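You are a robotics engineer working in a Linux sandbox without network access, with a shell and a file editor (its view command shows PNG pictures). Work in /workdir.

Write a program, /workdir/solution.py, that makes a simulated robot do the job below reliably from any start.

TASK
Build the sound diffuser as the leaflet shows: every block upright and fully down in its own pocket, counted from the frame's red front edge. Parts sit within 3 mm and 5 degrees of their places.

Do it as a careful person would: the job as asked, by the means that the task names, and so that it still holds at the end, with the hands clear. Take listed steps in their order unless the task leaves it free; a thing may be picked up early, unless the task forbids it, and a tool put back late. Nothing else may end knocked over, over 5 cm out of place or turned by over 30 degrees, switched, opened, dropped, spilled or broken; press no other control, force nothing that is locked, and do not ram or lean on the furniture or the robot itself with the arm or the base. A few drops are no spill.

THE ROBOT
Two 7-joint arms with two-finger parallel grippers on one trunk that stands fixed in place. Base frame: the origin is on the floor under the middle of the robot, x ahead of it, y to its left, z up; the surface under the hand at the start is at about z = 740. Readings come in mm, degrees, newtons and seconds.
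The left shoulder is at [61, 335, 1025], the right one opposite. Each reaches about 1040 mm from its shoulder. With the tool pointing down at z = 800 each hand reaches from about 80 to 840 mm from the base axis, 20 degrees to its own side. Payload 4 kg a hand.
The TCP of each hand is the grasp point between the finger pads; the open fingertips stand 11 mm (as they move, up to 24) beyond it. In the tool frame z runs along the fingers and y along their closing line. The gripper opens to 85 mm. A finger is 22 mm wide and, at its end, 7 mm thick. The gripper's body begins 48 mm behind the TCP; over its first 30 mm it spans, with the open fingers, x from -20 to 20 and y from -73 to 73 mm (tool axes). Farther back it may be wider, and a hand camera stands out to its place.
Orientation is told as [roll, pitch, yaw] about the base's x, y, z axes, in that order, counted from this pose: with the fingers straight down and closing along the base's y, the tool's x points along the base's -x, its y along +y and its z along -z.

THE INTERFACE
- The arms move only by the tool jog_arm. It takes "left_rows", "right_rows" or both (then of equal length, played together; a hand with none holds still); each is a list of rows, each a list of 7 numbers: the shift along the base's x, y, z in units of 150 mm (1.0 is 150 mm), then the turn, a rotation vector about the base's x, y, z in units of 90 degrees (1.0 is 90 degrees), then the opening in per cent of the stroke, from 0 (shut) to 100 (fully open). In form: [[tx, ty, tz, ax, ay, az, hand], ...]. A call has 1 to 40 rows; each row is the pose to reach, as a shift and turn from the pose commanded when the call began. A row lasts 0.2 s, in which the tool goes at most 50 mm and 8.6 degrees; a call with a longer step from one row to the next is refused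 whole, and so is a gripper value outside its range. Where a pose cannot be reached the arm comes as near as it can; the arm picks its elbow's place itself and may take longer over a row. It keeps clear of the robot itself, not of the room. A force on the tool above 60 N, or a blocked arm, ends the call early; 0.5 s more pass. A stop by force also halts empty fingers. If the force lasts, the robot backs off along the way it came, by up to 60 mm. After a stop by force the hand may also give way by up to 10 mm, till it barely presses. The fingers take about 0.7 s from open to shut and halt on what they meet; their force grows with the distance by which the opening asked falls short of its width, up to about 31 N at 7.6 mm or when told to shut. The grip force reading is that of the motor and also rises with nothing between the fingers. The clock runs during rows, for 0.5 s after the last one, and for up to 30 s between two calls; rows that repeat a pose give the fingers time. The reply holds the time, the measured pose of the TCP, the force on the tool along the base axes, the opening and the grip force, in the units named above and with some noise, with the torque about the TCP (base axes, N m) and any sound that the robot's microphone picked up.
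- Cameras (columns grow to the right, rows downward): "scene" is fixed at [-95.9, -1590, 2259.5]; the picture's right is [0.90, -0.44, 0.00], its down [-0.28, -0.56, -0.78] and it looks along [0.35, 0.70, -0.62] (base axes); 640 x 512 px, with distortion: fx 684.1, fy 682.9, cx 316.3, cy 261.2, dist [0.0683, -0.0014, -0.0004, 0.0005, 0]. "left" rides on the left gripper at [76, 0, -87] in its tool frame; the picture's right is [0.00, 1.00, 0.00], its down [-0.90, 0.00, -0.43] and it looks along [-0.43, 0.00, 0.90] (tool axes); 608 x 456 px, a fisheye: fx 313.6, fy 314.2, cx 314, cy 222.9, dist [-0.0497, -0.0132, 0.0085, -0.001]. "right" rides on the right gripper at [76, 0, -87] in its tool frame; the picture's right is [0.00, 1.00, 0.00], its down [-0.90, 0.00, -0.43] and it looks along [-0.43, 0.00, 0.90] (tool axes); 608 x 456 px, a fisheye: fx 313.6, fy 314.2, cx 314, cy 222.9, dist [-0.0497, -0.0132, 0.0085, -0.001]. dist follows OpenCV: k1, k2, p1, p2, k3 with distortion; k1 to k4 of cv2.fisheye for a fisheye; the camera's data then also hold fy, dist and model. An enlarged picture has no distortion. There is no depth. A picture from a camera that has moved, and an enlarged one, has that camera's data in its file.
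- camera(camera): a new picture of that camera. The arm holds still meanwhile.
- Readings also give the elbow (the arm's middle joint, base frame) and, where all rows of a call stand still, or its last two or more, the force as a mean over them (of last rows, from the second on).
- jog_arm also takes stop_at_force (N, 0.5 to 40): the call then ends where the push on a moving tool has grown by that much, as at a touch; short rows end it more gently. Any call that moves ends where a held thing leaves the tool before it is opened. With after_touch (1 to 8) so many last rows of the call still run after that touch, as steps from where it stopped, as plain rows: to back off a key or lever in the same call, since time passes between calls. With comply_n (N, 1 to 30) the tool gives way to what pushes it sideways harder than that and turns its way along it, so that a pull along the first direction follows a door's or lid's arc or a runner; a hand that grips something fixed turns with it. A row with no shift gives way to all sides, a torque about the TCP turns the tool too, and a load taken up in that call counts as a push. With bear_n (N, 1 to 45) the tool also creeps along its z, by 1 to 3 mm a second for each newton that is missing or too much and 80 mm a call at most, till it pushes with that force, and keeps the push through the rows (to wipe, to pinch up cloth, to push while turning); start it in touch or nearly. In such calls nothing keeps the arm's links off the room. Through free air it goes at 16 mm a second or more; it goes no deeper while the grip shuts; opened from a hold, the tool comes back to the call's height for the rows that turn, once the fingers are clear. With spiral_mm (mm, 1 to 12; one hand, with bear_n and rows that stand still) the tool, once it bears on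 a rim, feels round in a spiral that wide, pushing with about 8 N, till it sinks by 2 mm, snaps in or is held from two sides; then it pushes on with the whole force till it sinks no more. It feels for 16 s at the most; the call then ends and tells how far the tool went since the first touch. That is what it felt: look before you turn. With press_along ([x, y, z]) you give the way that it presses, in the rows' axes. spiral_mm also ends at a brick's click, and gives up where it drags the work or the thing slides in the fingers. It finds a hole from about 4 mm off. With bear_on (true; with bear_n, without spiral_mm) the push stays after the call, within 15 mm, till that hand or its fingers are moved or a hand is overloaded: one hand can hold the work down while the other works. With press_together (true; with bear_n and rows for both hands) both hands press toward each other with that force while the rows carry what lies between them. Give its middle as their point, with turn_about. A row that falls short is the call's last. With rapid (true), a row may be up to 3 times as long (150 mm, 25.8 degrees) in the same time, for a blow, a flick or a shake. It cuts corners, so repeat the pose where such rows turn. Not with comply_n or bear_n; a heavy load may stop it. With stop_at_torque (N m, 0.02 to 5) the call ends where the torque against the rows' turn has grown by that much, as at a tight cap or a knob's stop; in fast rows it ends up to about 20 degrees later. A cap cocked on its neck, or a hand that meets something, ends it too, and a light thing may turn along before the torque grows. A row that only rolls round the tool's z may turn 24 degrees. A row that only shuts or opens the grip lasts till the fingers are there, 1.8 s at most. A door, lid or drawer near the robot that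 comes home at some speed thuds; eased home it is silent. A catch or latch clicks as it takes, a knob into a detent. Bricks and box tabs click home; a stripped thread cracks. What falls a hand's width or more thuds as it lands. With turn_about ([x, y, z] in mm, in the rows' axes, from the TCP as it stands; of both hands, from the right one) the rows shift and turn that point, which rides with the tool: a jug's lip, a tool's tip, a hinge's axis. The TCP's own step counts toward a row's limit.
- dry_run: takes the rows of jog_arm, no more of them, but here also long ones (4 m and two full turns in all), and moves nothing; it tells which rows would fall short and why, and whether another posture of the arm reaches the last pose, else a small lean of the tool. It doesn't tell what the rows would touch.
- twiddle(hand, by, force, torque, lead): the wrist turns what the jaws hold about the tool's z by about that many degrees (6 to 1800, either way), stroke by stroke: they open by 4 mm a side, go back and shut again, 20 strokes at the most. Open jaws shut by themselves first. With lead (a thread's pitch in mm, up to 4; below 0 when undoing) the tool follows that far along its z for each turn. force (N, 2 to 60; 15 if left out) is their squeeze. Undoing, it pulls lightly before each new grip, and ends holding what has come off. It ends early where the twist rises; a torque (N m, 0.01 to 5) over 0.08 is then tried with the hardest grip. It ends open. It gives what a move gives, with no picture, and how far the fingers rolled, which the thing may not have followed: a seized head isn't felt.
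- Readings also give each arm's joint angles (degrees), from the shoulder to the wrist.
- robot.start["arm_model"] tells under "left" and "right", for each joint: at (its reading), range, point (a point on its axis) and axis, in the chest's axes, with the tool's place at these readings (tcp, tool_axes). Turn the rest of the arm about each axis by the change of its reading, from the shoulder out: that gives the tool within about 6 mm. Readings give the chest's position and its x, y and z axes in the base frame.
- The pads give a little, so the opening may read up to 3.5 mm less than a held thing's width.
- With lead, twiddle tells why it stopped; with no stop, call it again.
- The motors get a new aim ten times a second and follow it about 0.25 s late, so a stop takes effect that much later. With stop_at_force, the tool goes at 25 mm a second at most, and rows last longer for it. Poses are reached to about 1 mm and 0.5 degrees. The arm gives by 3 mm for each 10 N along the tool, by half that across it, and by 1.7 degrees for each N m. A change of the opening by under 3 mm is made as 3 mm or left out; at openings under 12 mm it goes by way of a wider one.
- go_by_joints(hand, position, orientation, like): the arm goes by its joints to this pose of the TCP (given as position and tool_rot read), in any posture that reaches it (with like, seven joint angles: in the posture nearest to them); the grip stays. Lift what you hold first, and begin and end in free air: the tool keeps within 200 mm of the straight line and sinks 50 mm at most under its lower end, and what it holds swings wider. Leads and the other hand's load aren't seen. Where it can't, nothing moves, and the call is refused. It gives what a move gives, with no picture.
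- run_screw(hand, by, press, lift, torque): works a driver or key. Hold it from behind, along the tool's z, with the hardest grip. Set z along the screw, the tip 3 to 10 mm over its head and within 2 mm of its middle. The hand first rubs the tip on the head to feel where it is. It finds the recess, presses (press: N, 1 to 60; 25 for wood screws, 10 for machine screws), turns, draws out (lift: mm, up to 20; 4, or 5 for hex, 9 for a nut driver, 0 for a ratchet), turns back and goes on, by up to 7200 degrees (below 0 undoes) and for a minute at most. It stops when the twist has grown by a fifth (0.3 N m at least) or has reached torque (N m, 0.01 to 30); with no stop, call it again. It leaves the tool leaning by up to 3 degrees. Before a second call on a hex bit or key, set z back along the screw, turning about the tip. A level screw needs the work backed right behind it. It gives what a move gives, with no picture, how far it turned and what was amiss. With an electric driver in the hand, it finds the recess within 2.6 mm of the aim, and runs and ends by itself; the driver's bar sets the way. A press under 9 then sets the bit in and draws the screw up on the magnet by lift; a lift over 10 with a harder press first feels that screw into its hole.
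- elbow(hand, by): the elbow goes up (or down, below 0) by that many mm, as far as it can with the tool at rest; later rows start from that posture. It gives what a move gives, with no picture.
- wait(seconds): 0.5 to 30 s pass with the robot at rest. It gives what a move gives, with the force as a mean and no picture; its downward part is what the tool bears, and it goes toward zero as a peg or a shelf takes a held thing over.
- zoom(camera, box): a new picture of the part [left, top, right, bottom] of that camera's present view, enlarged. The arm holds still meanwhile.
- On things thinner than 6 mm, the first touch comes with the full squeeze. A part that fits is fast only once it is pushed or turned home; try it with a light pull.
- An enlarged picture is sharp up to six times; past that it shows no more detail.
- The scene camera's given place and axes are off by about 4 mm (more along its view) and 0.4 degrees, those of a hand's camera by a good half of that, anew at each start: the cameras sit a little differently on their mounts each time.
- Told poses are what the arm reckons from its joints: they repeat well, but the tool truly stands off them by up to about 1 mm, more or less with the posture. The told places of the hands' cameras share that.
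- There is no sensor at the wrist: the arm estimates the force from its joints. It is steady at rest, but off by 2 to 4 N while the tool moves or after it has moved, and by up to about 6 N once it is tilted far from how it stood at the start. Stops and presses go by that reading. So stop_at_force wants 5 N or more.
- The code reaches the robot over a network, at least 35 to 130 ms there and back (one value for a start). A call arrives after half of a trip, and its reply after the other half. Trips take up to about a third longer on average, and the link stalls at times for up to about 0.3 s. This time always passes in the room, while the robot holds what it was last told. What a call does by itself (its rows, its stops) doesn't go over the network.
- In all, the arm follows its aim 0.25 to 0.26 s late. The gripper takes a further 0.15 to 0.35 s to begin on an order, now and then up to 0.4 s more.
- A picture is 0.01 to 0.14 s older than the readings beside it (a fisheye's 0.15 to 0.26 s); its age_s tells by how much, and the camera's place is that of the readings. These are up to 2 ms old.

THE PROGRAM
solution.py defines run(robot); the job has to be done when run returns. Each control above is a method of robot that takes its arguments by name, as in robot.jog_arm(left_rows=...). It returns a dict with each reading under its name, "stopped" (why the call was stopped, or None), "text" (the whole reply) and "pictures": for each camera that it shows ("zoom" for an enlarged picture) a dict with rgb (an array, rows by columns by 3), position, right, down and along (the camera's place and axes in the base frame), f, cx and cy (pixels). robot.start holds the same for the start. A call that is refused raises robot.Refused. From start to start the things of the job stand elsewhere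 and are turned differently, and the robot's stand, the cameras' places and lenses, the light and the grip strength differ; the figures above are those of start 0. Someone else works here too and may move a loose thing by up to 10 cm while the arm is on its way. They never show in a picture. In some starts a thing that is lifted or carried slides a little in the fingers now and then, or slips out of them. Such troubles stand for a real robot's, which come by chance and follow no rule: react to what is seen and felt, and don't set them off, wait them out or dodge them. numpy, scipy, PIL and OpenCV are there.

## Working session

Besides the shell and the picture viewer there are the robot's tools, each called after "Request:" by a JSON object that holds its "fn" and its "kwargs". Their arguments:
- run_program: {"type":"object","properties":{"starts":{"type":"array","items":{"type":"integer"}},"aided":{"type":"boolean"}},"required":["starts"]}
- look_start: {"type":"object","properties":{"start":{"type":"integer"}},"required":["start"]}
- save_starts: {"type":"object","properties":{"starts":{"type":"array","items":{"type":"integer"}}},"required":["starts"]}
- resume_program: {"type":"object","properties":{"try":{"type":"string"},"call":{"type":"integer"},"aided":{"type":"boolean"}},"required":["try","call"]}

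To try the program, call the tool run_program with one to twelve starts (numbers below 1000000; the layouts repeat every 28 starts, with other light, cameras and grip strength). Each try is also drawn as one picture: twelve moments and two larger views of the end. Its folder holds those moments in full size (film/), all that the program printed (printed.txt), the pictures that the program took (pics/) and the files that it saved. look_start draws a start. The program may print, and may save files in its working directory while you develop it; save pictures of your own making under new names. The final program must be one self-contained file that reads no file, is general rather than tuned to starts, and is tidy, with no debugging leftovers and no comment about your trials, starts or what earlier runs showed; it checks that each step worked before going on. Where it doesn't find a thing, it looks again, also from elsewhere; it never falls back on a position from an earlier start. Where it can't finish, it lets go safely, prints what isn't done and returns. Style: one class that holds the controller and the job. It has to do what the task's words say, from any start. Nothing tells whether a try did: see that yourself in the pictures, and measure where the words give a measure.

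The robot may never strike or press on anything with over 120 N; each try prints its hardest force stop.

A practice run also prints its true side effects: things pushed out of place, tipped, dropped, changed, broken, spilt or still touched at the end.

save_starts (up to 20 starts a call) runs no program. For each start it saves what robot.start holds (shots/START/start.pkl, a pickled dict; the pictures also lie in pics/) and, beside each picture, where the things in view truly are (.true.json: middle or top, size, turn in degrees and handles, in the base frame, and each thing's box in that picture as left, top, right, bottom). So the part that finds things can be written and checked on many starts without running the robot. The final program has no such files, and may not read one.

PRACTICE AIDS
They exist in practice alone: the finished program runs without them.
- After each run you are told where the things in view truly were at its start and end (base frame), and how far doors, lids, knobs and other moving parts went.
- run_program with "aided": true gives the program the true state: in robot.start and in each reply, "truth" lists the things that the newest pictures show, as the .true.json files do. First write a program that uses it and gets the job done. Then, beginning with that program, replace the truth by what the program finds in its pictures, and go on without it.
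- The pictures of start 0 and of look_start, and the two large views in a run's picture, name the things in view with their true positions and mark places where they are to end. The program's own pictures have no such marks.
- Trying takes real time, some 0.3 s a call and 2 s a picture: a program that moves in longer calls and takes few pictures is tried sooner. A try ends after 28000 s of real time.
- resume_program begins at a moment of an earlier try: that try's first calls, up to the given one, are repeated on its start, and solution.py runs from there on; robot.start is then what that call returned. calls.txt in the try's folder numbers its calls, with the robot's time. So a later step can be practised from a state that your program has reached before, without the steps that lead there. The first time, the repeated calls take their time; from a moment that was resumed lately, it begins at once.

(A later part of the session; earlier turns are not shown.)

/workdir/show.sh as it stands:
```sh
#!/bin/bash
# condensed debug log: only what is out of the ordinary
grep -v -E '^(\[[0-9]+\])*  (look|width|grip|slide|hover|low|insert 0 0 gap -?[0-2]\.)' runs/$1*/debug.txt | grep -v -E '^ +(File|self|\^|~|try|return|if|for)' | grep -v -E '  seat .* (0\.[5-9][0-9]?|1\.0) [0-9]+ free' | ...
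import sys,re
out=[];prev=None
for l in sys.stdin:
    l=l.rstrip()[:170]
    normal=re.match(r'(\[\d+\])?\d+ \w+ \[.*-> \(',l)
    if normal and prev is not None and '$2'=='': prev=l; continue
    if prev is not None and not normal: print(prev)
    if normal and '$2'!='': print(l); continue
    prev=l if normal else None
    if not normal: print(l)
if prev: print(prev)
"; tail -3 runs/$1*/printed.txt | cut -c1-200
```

Request:
{"fn": "run_program", "kwargs": {"starts": [5,6,7,8,9,10], "aided": true}}

```text
start 5: the program ran to its end; ended at 1074 s after 683 calls; force stops 0; side effects: none; picture: runs/012_start5/film.png
truly, at the start (base frame, mm): diffuser frame middle [728.0, 5.0, 755.0], turned -179.0 degrees; cream diffuser block middle [578.0, 288.0, 757.0], turned 86.0 degrees; cream diffuser block middle [559.0, -401.0, 757.0], turned -100.0 degrees; cream diffuser block middle [617.0, 524.0, 757.0], turned -69.0 degrees; cream diffuser block middle [527.0, -228.0, 757.0], turned -75.0 degrees; orange diffuser block middle [611.0, -281.0, 768.0], turned -59.0 degrees; orange diffuser block middle [540.0, -66.0, 768.0], turned -104.0 degrees; cream diffuser block middle [582.0, 349.0, 757.0], turned -79.0 degrees; orange diffuser block middle [551.0, 212.0, 768.0], turned -64.0 degrees; orange diffuser block middle [610.0, -152.0, 768.0], turned -103.0 degrees; teal diffuser block middle [758.0, 271.0, 779.0], turned -96.0 degrees; teal diffuser block middle [676.0, 160.0, 779.0], turned -89.0 degrees; orange diffuser block middle [543.0, -135.0, 768.0], turned -120.0 degrees; teal diffuser block middle [667.0, 318.0, 779.0], turned -105.0 degrees; teal diffuser block middle [773.0, -302.0, 779.0], turned -112.0 degrees; teal diffuser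 block middle [704.0, -304.0, 779.0], turned -15.0 degrees
truly, at the end (base frame, mm): diffuser frame middle [728.0, 5.0, 755.0], turned -179.0 degrees; cream diffuser block middle [775.0, -24.0, 775.0], turned 2.0 degrees; cream diffuser block middle [820.0, 24.0, 775.0], turned -178.0 degrees; cream diffuser block middle [730.0, -70.0, 775.0], turned -89.0 degrees; cream diffuser block middle [636.0, 19.0, 775.0], turned -88.0 degrees; orange diffuser block middle [638.0, -74.0, 786.0], turned -88.0 degrees; orange diffuser block middle [683.0, -26.0, 786.0], turned -89.0 degrees; cream diffuser block middle [680.0, 66.0, 775.0], turned -89.0 degrees; orange diffuser block middle [821.0, -69.0, 786.0], turned -88.0 degrees; orange diffuser block middle [728.0, 21.0, 786.0], turned -88.0 degrees; teal diffuser block middle [821.0, -23.0, 797.0], turned -88.0 degrees; teal diffuser block middle [635.0, 64.0, 797.0], turned -88.0 degrees; orange diffuser block middle [773.0, 68.0, 786.0], turned -89.0 degrees; teal diffuser block middle [726.0, 67.0, 797.0], turned -89.0 degrees; teal diffuser block middle [773.0, 23.0, 797.0], turned -178.0 degrees; teal diffuser block middle [684.0, -73.0, 797.0], turned 1.0 degrees
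All blocks are seated.
clock 1073.9 real 896

start 6: the program ran to its end; ended at 936 s after 614 calls; force stops 0; side effects: none; picture: runs/012_start6/film.png
truly, at the start (base frame, mm): diffuser frame middle [699.0, -107.0, 755.0], turned -77.0 degrees; cream diffuser block middle [551.0, 134.0, 757.0], turned -111.0 degrees; cream diffuser block middle [532.0, -537.0, 757.0], turned -88.0 degrees; cream diffuser block middle [503.0, 237.0, 757.0], turned -147.0 degrees; cream diffuser block middle [569.0, -332.0, 757.0], turned -100.0 degrees; orange diffuser block middle [478.0, -430.0, 768.0], turned -115.0 degrees; orange diffuser block middle [506.0, -230.0, 768.0], turned -91.0 degrees; cream diffuser block middle [584.0, 285.0, 757.0], turned -108.0 degrees; orange diffuser block middle [498.0, -36.0, 768.0], turned -105.0 degrees; orange diffuser block middle [688.0, -294.0, 768.0], turned -86.0 degrees; teal diffuser block middle [752.0, 186.0, 779.0], turned -74.0 degrees; teal diffuser block middle [659.0, 107.0, 779.0], turned -93.0 degrees; orange diffuser block middle [663.0, -406.0, 768.0], turned -169.0 degrees; teal diffuser block middle [684.0, 211.0, 779.0], turned -98.0 degrees; teal diffuser block middle [665.0, -501.0, 779.0], turned -118.0 degrees; teal diffuser block middle [751.0, -465.0, 779.0], turned -58.0 degrees
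truly, at the end (base frame, mm): diffuser frame middle [699.0, -107.0, 755.0], turned -77.0 degrees; cream diffuser block middle [704.0, -201.0, 775.0], turned -167.0 degrees; cream diffuser block middle [650.0, -166.0, 775.0], turned -77.0 degrees; cream diffuser block middle [774.0, -90.0, 775.0], turned -167.0 degrees; cream diffuser block middle [719.0, -56.0, 775.0], turned -77.0 degrees; orange diffuser block middle [628.0, -77.0, 786.0], turned -77.0 degrees; orange diffuser block middle [753.0, -1.0, 786.0], turned -77.0 degrees; cream diffuser block middle [663.0, -22.0, 775.0], turned -76.0 degrees; orange diffuser block middle [684.0, -111.0, 786.0], turned -167.0 degrees; orange diffuser block middle [794.0, -180.0, 786.0], turned -77.0 degrees; teal diffuser block middle [639.0, -122.0, 797.0], turned -167.0 degrees; teal diffuser block middle [784.0, -135.0, 797.0], turned 103.0 degrees; orange diffuser block middle [739.0, -145.0, 786.0], turned -167.0 degrees; teal diffuser block middle [708.0, -11.0, 797.0], turned -77.0 degrees; teal diffuser block middle [673.0, -66.0, 797.0], turned -77.0 degrees; teal diffuser block middle [660.0, -211.0, 797.0], turned -77.0 degrees
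All blocks are seated.
clock 936.3 real 781

start 7: the program ran to its end; ended at 769 s after 507 calls; force stops 0; side effects: none; picture: runs/012_start7/film.png
truly, at the start (base frame, mm): diffuser frame middle [616.0, -56.0, 755.0], turned -80.0 degrees; cream diffuser block middle [485.0, 211.0, 757.0], turned -106.0 degrees; cream diffuser block middle [456.0, -460.0, 757.0], turned -89.0 degrees; cream diffuser block middle [466.0, 309.0, 757.0], turned -72.0 degrees; cream diffuser block middle [409.0, -268.0, 757.0], turned -169.0 degrees; orange diffuser block middle [600.0, -393.0, 768.0], turned -113.0 degrees; orange diffuser block middle [435.0, -134.0, 768.0], turned -99.0 degrees; cream diffuser block middle [551.0, 323.0, 757.0], turned -82.0 degrees; orange diffuser block middle [429.0, 24.0, 768.0], turned -84.0 degrees; orange diffuser block middle [635.0, -246.0, 768.0], turned -80.0 degrees; teal diffuser block middle [620.0, 214.0, 779.0], turned -99.0 degrees; teal diffuser block middle [628.0, 124.0, 779.0], turned -73.0 degrees; orange diffuser block middle [697.0, -321.0, 768.0], turned -109.0 degrees; teal diffuser block middle [627.0, 297.0, 779.0], turned -110.0 degrees; teal diffuser block middle [610.0, -458.0, 779.0], turned -85.0 degrees; teal diffuser block middle [673.0, -410.0, 779.0], turned -99.0 degrees
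truly, at the end (base frame, mm): diffuser frame middle [616.0, -56.0, 755.0], turned -80.0 degrees; cream diffuser block middle [617.0, -150.0, 775.0], turned -170.0 degrees; cream diffuser block middle [691.0, -42.0, 775.0], turned -79.0 degrees; cream diffuser block middle [584.0, 31.0, 775.0], turned -80.0 degrees; cream diffuser block middle [563.0, -113.0, 775.0], turned -170.0 degrees; orange diffuser block middle [708.0, -133.0, 786.0], turned -80.0 degrees; orange diffuser block middle [655.0, -96.0, 786.0], turned -80.0 degrees; cream diffuser block middle [637.0, -6.0, 775.0], turned -79.0 degrees; orange diffuser block middle [600.0, -60.0, 786.0], turned -80.0 degrees; orange diffuser block middle [547.0, -23.0, 786.0], turned -80.0 degrees; teal diffuser block middle [629.0, 39.0, 797.0], turned -80.0 degrees; teal diffuser block middle [571.0, -158.0, 797.0], turned -79.0 degrees; orange diffuser block middle [675.0, 48.0, 786.0], turned -80.0 degrees; teal diffuser block middle [556.0, -68.0, 797.0], turned -170.0 degrees; teal diffuser block middle [593.0, -14.0, 797.0], turned -80.0 degrees; teal diffuser block middle [699.0, -87.0, 797.0], turned -80.0 degrees
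All blocks are seated.
clock 769.1 real 651

start 8: the program ran to its end; ended at 731 s after 506 calls; force stops 0; side effects: none; picture: runs/012_start8/film.png
truly, at the start (base frame, mm): diffuser frame middle [668.0, -99.0, 755.0], turned -84.0 degrees; cream diffuser block middle [525.0, 138.0, 757.0], turned -68.0 degrees; cream diffuser block middle [577.0, -552.0, 757.0], turned 156.0 degrees; cream diffuser block middle [655.0, 325.0, 757.0], turned -89.0 degrees; cream diffuser block middle [555.0, -395.0, 757.0], turned -105.0 degrees; orange diffuser block middle [489.0, -305.0, 768.0], turned -125.0 degrees; orange diffuser block middle [607.0, -291.0, 768.0], turned -89.0 degrees; cream diffuser block middle [630.0, 254.0, 757.0], turned -83.0 degrees; orange diffuser block middle [500.0, 59.0, 768.0], turned -105.0 degrees; orange diffuser block middle [679.0, -305.0, 768.0], turned -88.0 degrees; teal diffuser block middle [682.0, 164.0, 779.0], turned -158.0 degrees; teal diffuser block middle [672.0, 88.0, 779.0], turned -99.0 degrees; orange diffuser block middle [666.0, -384.0, 768.0], turned -95.0 degrees; teal diffuser block middle [702.0, 245.0, 779.0], turned -106.0 degrees; teal diffuser block middle [816.0, -535.0, 779.0], turned 55.0 degrees; teal diffuser block middle [729.0, -474.0, 779.0], turned -70.0 degrees
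truly, at the end (base frame, mm): diffuser frame middle [668.0, -99.0, 755.0], turned -84.0 degrees; cream diffuser block middle [611.0, -152.0, 775.0], turned -84.0 degrees; cream diffuser block middle [743.0, -92.0, 775.0], turned -174.0 degrees; cream diffuser block middle [693.0, -50.0, 775.0], turned -83.0 degrees; cream diffuser block middle [662.0, -193.0, 775.0], turned -84.0 degrees; orange diffuser block middle [753.0, -183.0, 786.0], turned -84.0 degrees; orange diffuser block middle [703.0, -142.0, 786.0], turned -84.0 degrees; cream diffuser block middle [642.0, -9.0, 775.0], turned -83.0 degrees; orange diffuser block middle [602.0, -61.0, 786.0], turned -174.0 degrees; orange diffuser block middle [652.0, -102.0, 786.0], turned -84.0 degrees; teal diffuser block middle [749.0, -136.0, 797.0], turned -173.0 degrees; teal diffuser block middle [687.0, -5.0, 797.0], turned -84.0 degrees; orange diffuser block middle [733.0, 0.0, 786.0], turned -84.0 degrees; teal diffuser block middle [647.0, -56.0, 797.0], turned -83.0 degrees; teal diffuser block middle [616.0, -198.0, 797.0], turned 96.0 degrees; teal diffuser block middle [607.0, -106.0, 797.0], turned -84.0 degrees
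All blocks are seated.
clock 730.7 real 628

start 9: the program ran to its end; ended at 902 s after 599 calls; force stops 0; side effects: none; picture: runs/012_start9/film.png
truly, at the start (base frame, mm): diffuser frame middle [648.0, 43.0, 755.0], turned -89.0 degrees; cream diffuser block middle [504.0, 313.0, 757.0], turned -89.0 degrees; cream diffuser block middle [511.0, -360.0, 757.0], turned -93.0 degrees; cream diffuser block middle [600.0, 496.0, 757.0], turned 64.0 degrees; cream diffuser block middle [590.0, -231.0, 757.0], turned -77.0 degrees; orange diffuser block middle [521.0, -246.0, 768.0], turned 34.0 degrees; orange diffuser block middle [591.0, -127.0, 768.0], turned -101.0 degrees; cream diffuser block middle [552.0, 401.0, 757.0], turned -81.0 degrees; orange diffuser block middle [524.0, 231.0, 768.0], turned -96.0 degrees; orange diffuser block middle [691.0, -140.0, 768.0], turned -59.0 degrees; teal diffuser block middle [675.0, 319.0, 779.0], turned -92.0 degrees; teal diffuser block middle [656.0, 230.0, 779.0], turned -89.0 degrees; orange diffuser block middle [710.0, -244.0, 768.0], turned -101.0 degrees; teal diffuser block middle [680.0, 392.0, 779.0], turned -67.0 degrees; teal diffuser block middle [765.0, -389.0, 779.0], turned -56.0 degrees; teal diffuser block middle [693.0, -326.0, 779.0], turned -79.0 degrees
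truly, at the end (base frame, mm): diffuser frame middle [648.0, 43.0, 755.0], turned -89.0 degrees; cream diffuser block middle [631.0, 135.0, 775.0], turned -89.0 degrees; cream diffuser block middle [586.0, -5.0, 775.0], turned -89.0 degrees; cream diffuser block middle [678.0, 89.0, 775.0], turned 91.0 degrees; cream diffuser block middle [632.0, -50.0, 775.0], turned -89.0 degrees; orange diffuser block middle [723.0, 136.0, 786.0], turned 91.0 degrees; orange diffuser block middle [631.0, 42.0, 786.0], turned -90.0 degrees; cream diffuser block middle [724.0, 44.0, 775.0], turned -89.0 degrees; orange diffuser block middle [585.0, 88.0, 786.0], turned -89.0 degrees; orange diffuser block middle [725.0, -48.0, 786.0], turned -89.0 degrees; teal diffuser block middle [585.0, 42.0, 797.0], turned -89.0 degrees; teal diffuser block middle [631.0, 88.0, 797.0], turned -89.0 degrees; orange diffuser block middle [678.0, -4.0, 786.0], turned -89.0 degrees; teal diffuser block middle [676.0, 135.0, 797.0], turned -89.0 degrees; teal diffuser block middle [725.0, -3.0, 797.0], turned -89.0 degrees; teal diffuser block middle [587.0, -50.0, 797.0], turned -89.0 degrees
All blocks are seated.
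clock 902.3 real 738

start 10: the program ran to its end; ended at 735 s after 510 calls; force stops 0; side effects: none; picture: runs/012_start10/film.png
truly, at the start (base frame, mm): diffuser frame middle [667.0, -75.0, 755.0], turned -93.0 degrees; cream diffuser block middle [501.0, 90.0, 757.0], turned -57.0 degrees; cream diffuser block middle [574.0, -490.0, 757.0], turned -111.0 degrees; cream diffuser block middle [499.0, 364.0, 757.0], turned -58.0 degrees; cream diffuser block middle [542.0, -282.0, 757.0], turned -82.0 degrees; orange diffuser block middle [446.0, -389.0, 768.0], turned -90.0 degrees; orange diffuser block middle [469.0, -239.0, 768.0], turned -91.0 degrees; cream diffuser block middle [597.0, 315.0, 757.0], turned -102.0 degrees; orange diffuser block middle [420.0, 60.0, 768.0], turned -115.0 degrees; orange diffuser block middle [676.0, -247.0, 768.0], turned -102.0 degrees; teal diffuser block middle [617.0, 198.0, 779.0], turned 1.0 degrees; teal diffuser block middle [607.0, 110.0, 779.0], turned -151.0 degrees; orange diffuser block middle [662.0, -345.0, 768.0], turned -82.0 degrees; teal diffuser block middle [663.0, 264.0, 779.0], turned -17.0 degrees; teal diffuser block middle [670.0, -495.0, 779.0], turned -90.0 degrees; teal diffuser block middle [728.0, -403.0, 779.0], turned -62.0 degrees
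truly, at the end (base frame, mm): diffuser frame middle [667.0, -75.0, 755.0], turned -93.0 degrees; cream diffuser block middle [603.0, -118.0, 775.0], turned -93.0 degrees; cream diffuser block middle [744.0, -80.0, 775.0], turned -93.0 degrees; cream diffuser block middle [656.0, 18.0, 775.0], turned -93.0 degrees; cream diffuser block middle [647.0, -166.0, 775.0], turned -93.0 degrees; orange diffuser block middle [608.0, -26.0, 786.0], turned -93.0 degrees; orange diffuser block middle [652.0, -74.0, 786.0], turned -93.0 degrees; cream diffuser block middle [699.0, -31.0, 775.0], turned -93.0 degrees; orange diffuser block middle [749.0, 13.0, 786.0], turned -93.0 degrees; orange diffuser block middle [695.0, -122.0, 786.0], turned -93.0 degrees; teal diffuser block middle [654.0, -29.0, 797.0], turned -3.0 degrees; teal diffuser block middle [741.0, -125.0, 797.0], turned 177.0 degrees; orange diffuser block middle [738.0, -172.0, 786.0], turned -93.0 degrees; teal diffuser block middle [702.0, 14.0, 797.0], turned -3.0 degrees; teal diffuser block middle [601.0, -164.0, 797.0], turned -93.0 degrees; teal diffuser block middle [605.0, -72.0, 797.0], turned -93.0 degrees
All blocks are seated.
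clock 735.1 real 613
```

```bash
cd /workdir; rm -rf src_v3; cp -r src src_v3; for s in 5 6 7 8 9 10; do echo "== $s"; ./show.sh 012_start$s; done
```

```text
== 5
straighten left [-14 32 -52 83 26 76 140] [-24 7 -10 103 -4 49 16]
straighten right [ -9 30 -46 78 22 80 143] [-22 7 -8 103 -5 49 17]
[21]frame (array([728.8, -0.0, 740. ]), (-178.7), (0.7))
 supports [0.7 0.8 0.8 0.8 ]
straighten right [-103 35 -85 103 31 51 11] [-22 7 -8 103 -5 49 17]
 supports [0.7 0.8 0.7 0.7]
missing [] 136
122 cream [ 557.8 -400.1 757. ] -> (2, 3) right 18 0 -10 1 2.4
DROPPED cream [ 553.4 -400.1 870.2] 0.0
[88] fallen cream [ 565.4 -448.1 772. ] [ 564.6 -446.7 757. ] 0.0 1378.1 0.9 124 True
found cream [ 564.6 -446.7 757. ] 0.0 0.9 True
146 cream [ 564.6 -446.7 757. ] -> (2, 3) right 18 0 27 1 2.8
DROPPED cream [ 560.6 -447.6 893.8] 0.0
[108] fallen cream [ 584.6 -387.6 760. ] [ 577.8 -391.1 760. ] 90.0 906.9 0.8 119 True
found cream [ 577.8 -391.1 760. ] 90.0 0.8 True
213 cream [580.5 348.6 757. ] -> (3, 0) left 18 0 11 1 2.3
straighten left [-102 40 -90 103 39 55 4] [-23 7 -9 103 -5 49 17]
254 cream [618.2 526.8 757. ] -> (2, 3) left 33 0 22 1 3.3
286 cream [ 577.8 -391.1 760. ] -> None right 56 0 27 None 2.3
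DROPPED cream [ 470.6 -242.7 907.8] 29.0
[198] fallen cream [464.6 -44.7 760. ] [462.8 -38.6 757. ] 0.0 1532.5 0.9 139 True
 fallen cream [ 296.6 -320.7 760. ] [ 295.7 -331.6 773.2] 72.6 327.8 0.5 40 False
 fallen cream [ 296.6 -188.7 772. ] [ 293.0 -200.9 767.4] 30.5 244.3 0.6 29 False
 fallen cream [296.6 51.3 760. ] [289.9 28.1 760. ] 90.0 129.9 0.4 14 True
found cream [462.8 -38.6 757. ] 0.0 0.9 True
[227]372 orange [ 610.4 -149.2 768. ] -> (2, 1) left 25 0 -16 2 2.1
straighten left [ 12 36 -52 86 -118 -63 98] [-18 7 -3 103 -6 49 18]
470 orange [ 613.6 -280.5 768. ] -> (4, 3) right 18 0 31 1 1.8
straighten right [ 71 -33 92 107 28 50 13] [-20 7 -5 103 -5 50 17]
510 brown [ 764.6 -144.2 790. ] -> None right 56 0 5 None 1.6
touch [511.7 -50.2 810. ]
 set down [530. -50. 790.] 0.0 7.2 56 0
[332]537 orange [549.6 212.8 768. ] -> (0, 3) right 33 0 24 1 2.6
straighten right [ 59 20 5 121 -88 -40 48] [-18 7 -3 103 -6 49 18]
677 teal [ 770.9 -301.5 779. ] -> (1, 1) right 40 0 68 1 5.5
710 teal [758.8 272.5 779. ] -> None left 15 0 -6 None 2.7
 set down [480. 50. 779.] 0.0 -0.3 15 0
907 brown [773.6 203.9 790. ] -> (0, 0) left 40 0 28 2 3.3
DROPPED brown [764. 198.1 981.8] 0.0
[603] fallen brown [776. 204.1 820. ] [772. 202.8 790. ] 0.0 2145.4 0.8 163 True
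found brown [772. 202.8 790. ] 0.0 0.8 True
926 brown [772. 202.8 790. ] -> (0, 0) left 40 0 29 1 3.3
DROPPED brown [762.8 199.5 981.5] 5.6
[622] fallen brown [720.8 121.5 784. ] [724.4 147.0 773.7] 77.7 3272.0 0.9 224 False
 fallen brown [732.8 181.5 772. ] [724.4 147.0 773.7] 77.7 3271.9 0.9 224 False
found brown [724.4 147.0 773.7] 77.7 0.9 False
949 brown [724.4 147.0 773.7] -> None left 0 -24 -74 None 6.0
 set down [430. 50. 760.] 90.0 -1.4 -24 0
[636]988 brown [431.1 51.0 760. ] -> None left -32 0 0 None 3.1
touch [510.9 50. 791.6]
 set down [530. 50. 790.] 0.0 1.9 58 0
[652]1023 brown [530.5 51.2 790. ] -> (0, 0) left 33 0 0 2 3.2
straighten left [ 25 27 -41 121 99 63 -133] [-23 7 -9 103 -4 49 16]
 seat orange [ 0.3 0.0 -0.0] 0.4 65 free [0.4 0.9 0.4] 2.1 0.4
All blocks are seated.
clock 1073.9 real 896
== 6
straighten left [ 16 24 -24 80 10 77 138] [-19 7 -4 103 -6 50 18]
straighten right [ 39 36 76 90 -36 81 -139] [-18 7 -3 103 -6 49 18]
[21]frame (array([ 708.3, -104.9, 740. ]), (-76.6), (0.5))
 supports [0.6 0.6 0.7 0.6]
straighten right [-103 35 -85 103 31 51 11] [-22 7 -8 103 -5 50 17]
 supports [0.6 0.7 0.7 0.8]
missing [] 133
128 cream [552.0 135.0 757. ] -> (4, 1) right 18 0 69 13 2.3
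touch [ 702. -201.6 807. ]
 insert 0 0 gap 7.4 [-1.2, -0.2, 0.1]
touch [ 701.9 -201.6 806.8]
 insert 0 0 gap 7.2 [-1.9, -0.6, 0.1]
touch [ 702.6 -201.3 807.9]
 insert 1.3 0 gap 8.2 [-2.1, -0.6, -1.0]
 insert -1.3 0 gap -0.8 [0.9, 0.0, 0.5]
not seated (4, 1)
[112] fallen cream [ 706.7 -201.8 772. ] [ 706.2 -200. 774.5 ] 2.7 1494.2 0.9 100 False
found cream [ 706.2 -200. 774.5 ] 2.7 0.9 False
 in its pocket (4, 1)
187 cream [ 534.4 -537.6 757. ] -> (3, 0) right 18 0 2 13 2.3
[130] fallen cream [ 587.6 -530.9 760. ] [ 589.4 -532.1 757. ] 0.0 1915.6 0.9 136 True
found cream [ 589.4 -532.1 757. ] 0.0 0.9 True
283 cream [585.3 286.3 757. ] -> (0, 1) left 18 0 -17 13 2.9
straighten left [-103 37 -88 103 35 53 7] [-23 7 -8 103 -5 50 17]
458 orange [500.6 -35.8 768. ] -> (2, 1) right 18 0 75 13 2.0
touch [ 681.4 -111.8 829.9]
 insert 0 0 gap 6.8 [-0.4, 0.6, -2.0]
566 teal [658.1 107.7 779. ] -> (3, 3) right 33 0 -4 13 3.3
DROPPED teal [652.7 107.7 944.2] 28.8
[387] fallen teal [712.7 77.7 772. ] [719.2 69.4 760. ] 90.0 3528.5 0.9 215 True
found teal [719.2 69.4 760. ] 90.0 0.9 True
629 teal [684.4 211.9 779. ] -> (0, 2) left 25 0 -7 13 4.1
658 teal [719.2 69.2 760. ] -> None left 56 0 -48 None 2.4
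 set down [380. 100. 779.] 0.0 0.1 -34 -90
862 brown [684.6 294.5 790. ] -> (0, 0) left 18 0 4 -77 2.2
DROPPED brown [680.2 295.7 982.8] 8.4
[585] fallen brown [680.2 295.7 760. ] [685.1 296.4 790. ] 0.0 1495.3 0.8 94 True
found brown [685.1 296.4 790. ] 0.0 0.8 True
889 brown [685.1 296.4 790. ] -> (0, 0) left 18 0 4 -77 2.2
[612] seat cream [-0.0 0.1 -0.0] 0.0 60 free [0.2 0.3 0.0] 0.1 0.0
All blocks are seated.
clock 936.3 real 781
== 7
straighten left [ 6 19 -29 82 9 80 143] [-19 7 -4 103 -5 50 17]
straighten right [-49 37 -90 91 37 88 138] [-25 7 -11 103 -3 50 15]
[21]frame (array([626.1, -52.1, 740. ]), (-79.7), (0.6))
 supports [0.6 0.7 0.7 0.8]
straighten right [-102 35 -85 103 31 51 10] [-22 7 -8 103 -4 50 17]
 supports [0.7 0.8 0.7 0.7]
missing [] 134
192 cream [552.0 323.1 757. ] -> (1, 2) left 18 0 7 10 2.6
straighten left [-102 42 -93 103 43 57 0] [-24 7 -9 103 -4 50 17]
729 brown [ 733.9 -248.8 790. ] -> (2, 2) right 18 0 25 10 1.7
 seat cream [ 0.0 0.0 -0.1] 0.4 58 free [ 0.3 0.2 -0.8] 0.4 0.4
All blocks are seated.
clock 769.1 real 651
== 8
straighten left [ 37 19 -8 90 2 71 134] [-18 7 -3 103 -5 50 18]
straighten right [ 22 24 50 91 -19 72 -149] [-18 7 -2 103 -6 49 18]
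[21]frame (array([674.2 , -98.3, 740. ]), (-83.8), (0.5))
 supports [0.6 0.7 0.7 0.8]
straighten right [-103 34 -84 103 30 51 11] [-23 7 -8 103 -5 50 17]
 supports [0.7 0.7 0.6 0.6]
missing [] 133
83 cream [ 556.7 -396.5 757. ] -> (4, 1) right 18 0 -15 6 2.2
 seat cream [-0.1 -0.4 -0.0] 0.4 33 free [ 4.3 -2.1 6.8] 3.0 0.6
123 cream [ 578.4 -553.0 757. ] -> (2, 3) right 18 0 -25 6 2.3
 seat cream [ 0. -0.4 0.0] 0.4 33 free [ 5.7 -16.3 -11.8] 89.9 0.4
185 cream [630.2 252.8 757. ] -> (0, 1) left 18 0 8 6 2.6
straighten left [-102 45 -96 103 46 59 -2] [-22 7 -8 103 -4 50 16]
224 cream [654.8 325.9 757. ] -> (1, 2) left 25 0 1 7 2.9
 seat cream [ 0.1 0.2 -0.1] 0.4 26 free [-0.9 -0.2 -2.9] 0.7 0.5
692 brown [ 749.5 -407.1 790. ] -> (3, 1) right 18 0 6 6 1.7
 seat cream [0.1 0.1 0.0] 0.0 72 free [0.2 0.7 0.0] 0.3 0.0
All blocks are seated.
clock 730.7 real 628
== 9
straighten left [-10 28 -40 85 18 73 147] [-22 7 -8 103 -5 49 17]
straighten right [-22 33 -59 87 28 76 140] [-24 7 -9 103 -5 49 17]
[21]frame (array([656.4, 41.4, 740. ]), (-89.0), (0.5))
 supports [0.7 0.8 0.7 0.8]
straighten right [-103 35 -85 103 31 51 10] [-22 7 -8 103 -5 50 17]
 supports [0.6 0.7 0.7 0.8]
missing [] 131
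152 cream [503.6 313.0 757. ] -> (0, 1) left 18 0 1 1 2.2
straighten left [-100 50 -100 103 52 64 -7] [-25 7 -11 103 -4 49 16]
[110] fallen cream [450.0 295.0 760. ] [444.7 289.9 757. ] 0.0 1307.0 0.9 122 True
 fallen cream [300.0 253.0 760. ] [299.9 250.7 773.6] 69.4 321.6 0.5 39 False
 fallen cream [300.0 373.0 760. ] [300.1 381.3 773.2] 69.3 242.9 0.5 40 False
found cream [444.7 289.9 757. ] 0.0 0.9 True
555 teal [676.1 319.2 779. ] -> (1, 1) left 18 0 -1 1 2.3
DROPPED teal [671.4 318.9 927.2] 20.3
[381] fallen teal [653.4 402.9 772. ] [650.6 399.6 760. ] 90.0 2734.6 0.8 179 True
found teal [650.6 399.6 760. ] 90.0 0.8 True
575 teal [655.6 230.8 779. ] -> (1, 1) left 18 0 1 1 2.3
605 teal [650.7 399.9 760. ] -> None left 56 0 -58 None 3.2
touch [379.3 87.5 797.6]
 set down [380. 100. 779.] 0.0 0.2 -34 -90
797 brown [ 878.7 -170.4 790. ] -> (4, 2) right 40 0 -11 1 3.9
 seat cream [0.1 0.2 0.0] 0.3 67 free [ -0.9 -15.2 -15.1] 89.1 0.3
 seat brown [0.4 0.3 0. ] 0.4 100 free [ 1.4 0.4 -0.2] 1.0 0.5
unseated (3, 1) None
[570] fallen brown [627.0 -3.1 844. ] [641.6 4.2 811.5] 14.6 440.2 0.3 80 False
missing ['brown']
[574]straighten left [ -84 -20 -103 112 -14 34 -14] [-23 7 -9 103 -4 49 17]
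[589] fallen brown [634. -12. 820.] [645.9 6.1 790. ] 0.0 393.6 0.3 78 True
missing ['brown']
[598] fallen brown [631.2 -4.6 832. ] [638.1 -4.1 807.8] 4.1 762.0 0.6 98 False
found brown [638.1 -4.1 807.8] 4.1 0.6 False
 in its pocket (3, 1)
All blocks are seated.
clock 902.3 real 738
== 10
straighten left [ 0 29 -34 76 16 78 146] [-18 7 -3 103 -6 50 18]
straighten right [-29 33 -67 87 31 79 139] [-23 7 -9 103 -4 50 16]
[21]frame (array([672.8, -80.0, 740. ]), (-92.7), (0.5))
 supports [0.7 0.7 0.7 0.8]
straighten right [-103 35 -85 103 31 51 10] [-24 7 -10 103 -4 50 17]
 supports [0.7 0.8 0.7 0.8]
missing [] 135
184 cream [499.5 363.9 757. ] -> (0, 1) left 18 0 32 -3 2.6
straighten left [-102 44 -95 103 45 59 -1] [-23 7 -8 103 -5 49 17]
697 brown [ 767.5 -251.8 790. ] -> (4, 2) right 25 0 -3 -3 1.7
[509] seat cream [ 0.3 -0.4 0.1] 0.4 67 free [-14.1 -0.1 -18.8] 89.1 0.5
All blocks are seated.
clock 735.1 real 613
```

```bash
cd /workdir && ls && wc -l src/*.py
```

```text
build.py
dev.py
edit.py
mont.py
pics
probe_lib.py
runs
shots
show.sh
solution.py
src
src_v1
src_v2
src_v3
start0
tmp
  224 src/a_geometry.py
  570 src/b_vision.py
   95 src/c_planning.py
  720 src/d_controller.py
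   37 src/z_dev.py
 1646 total
```

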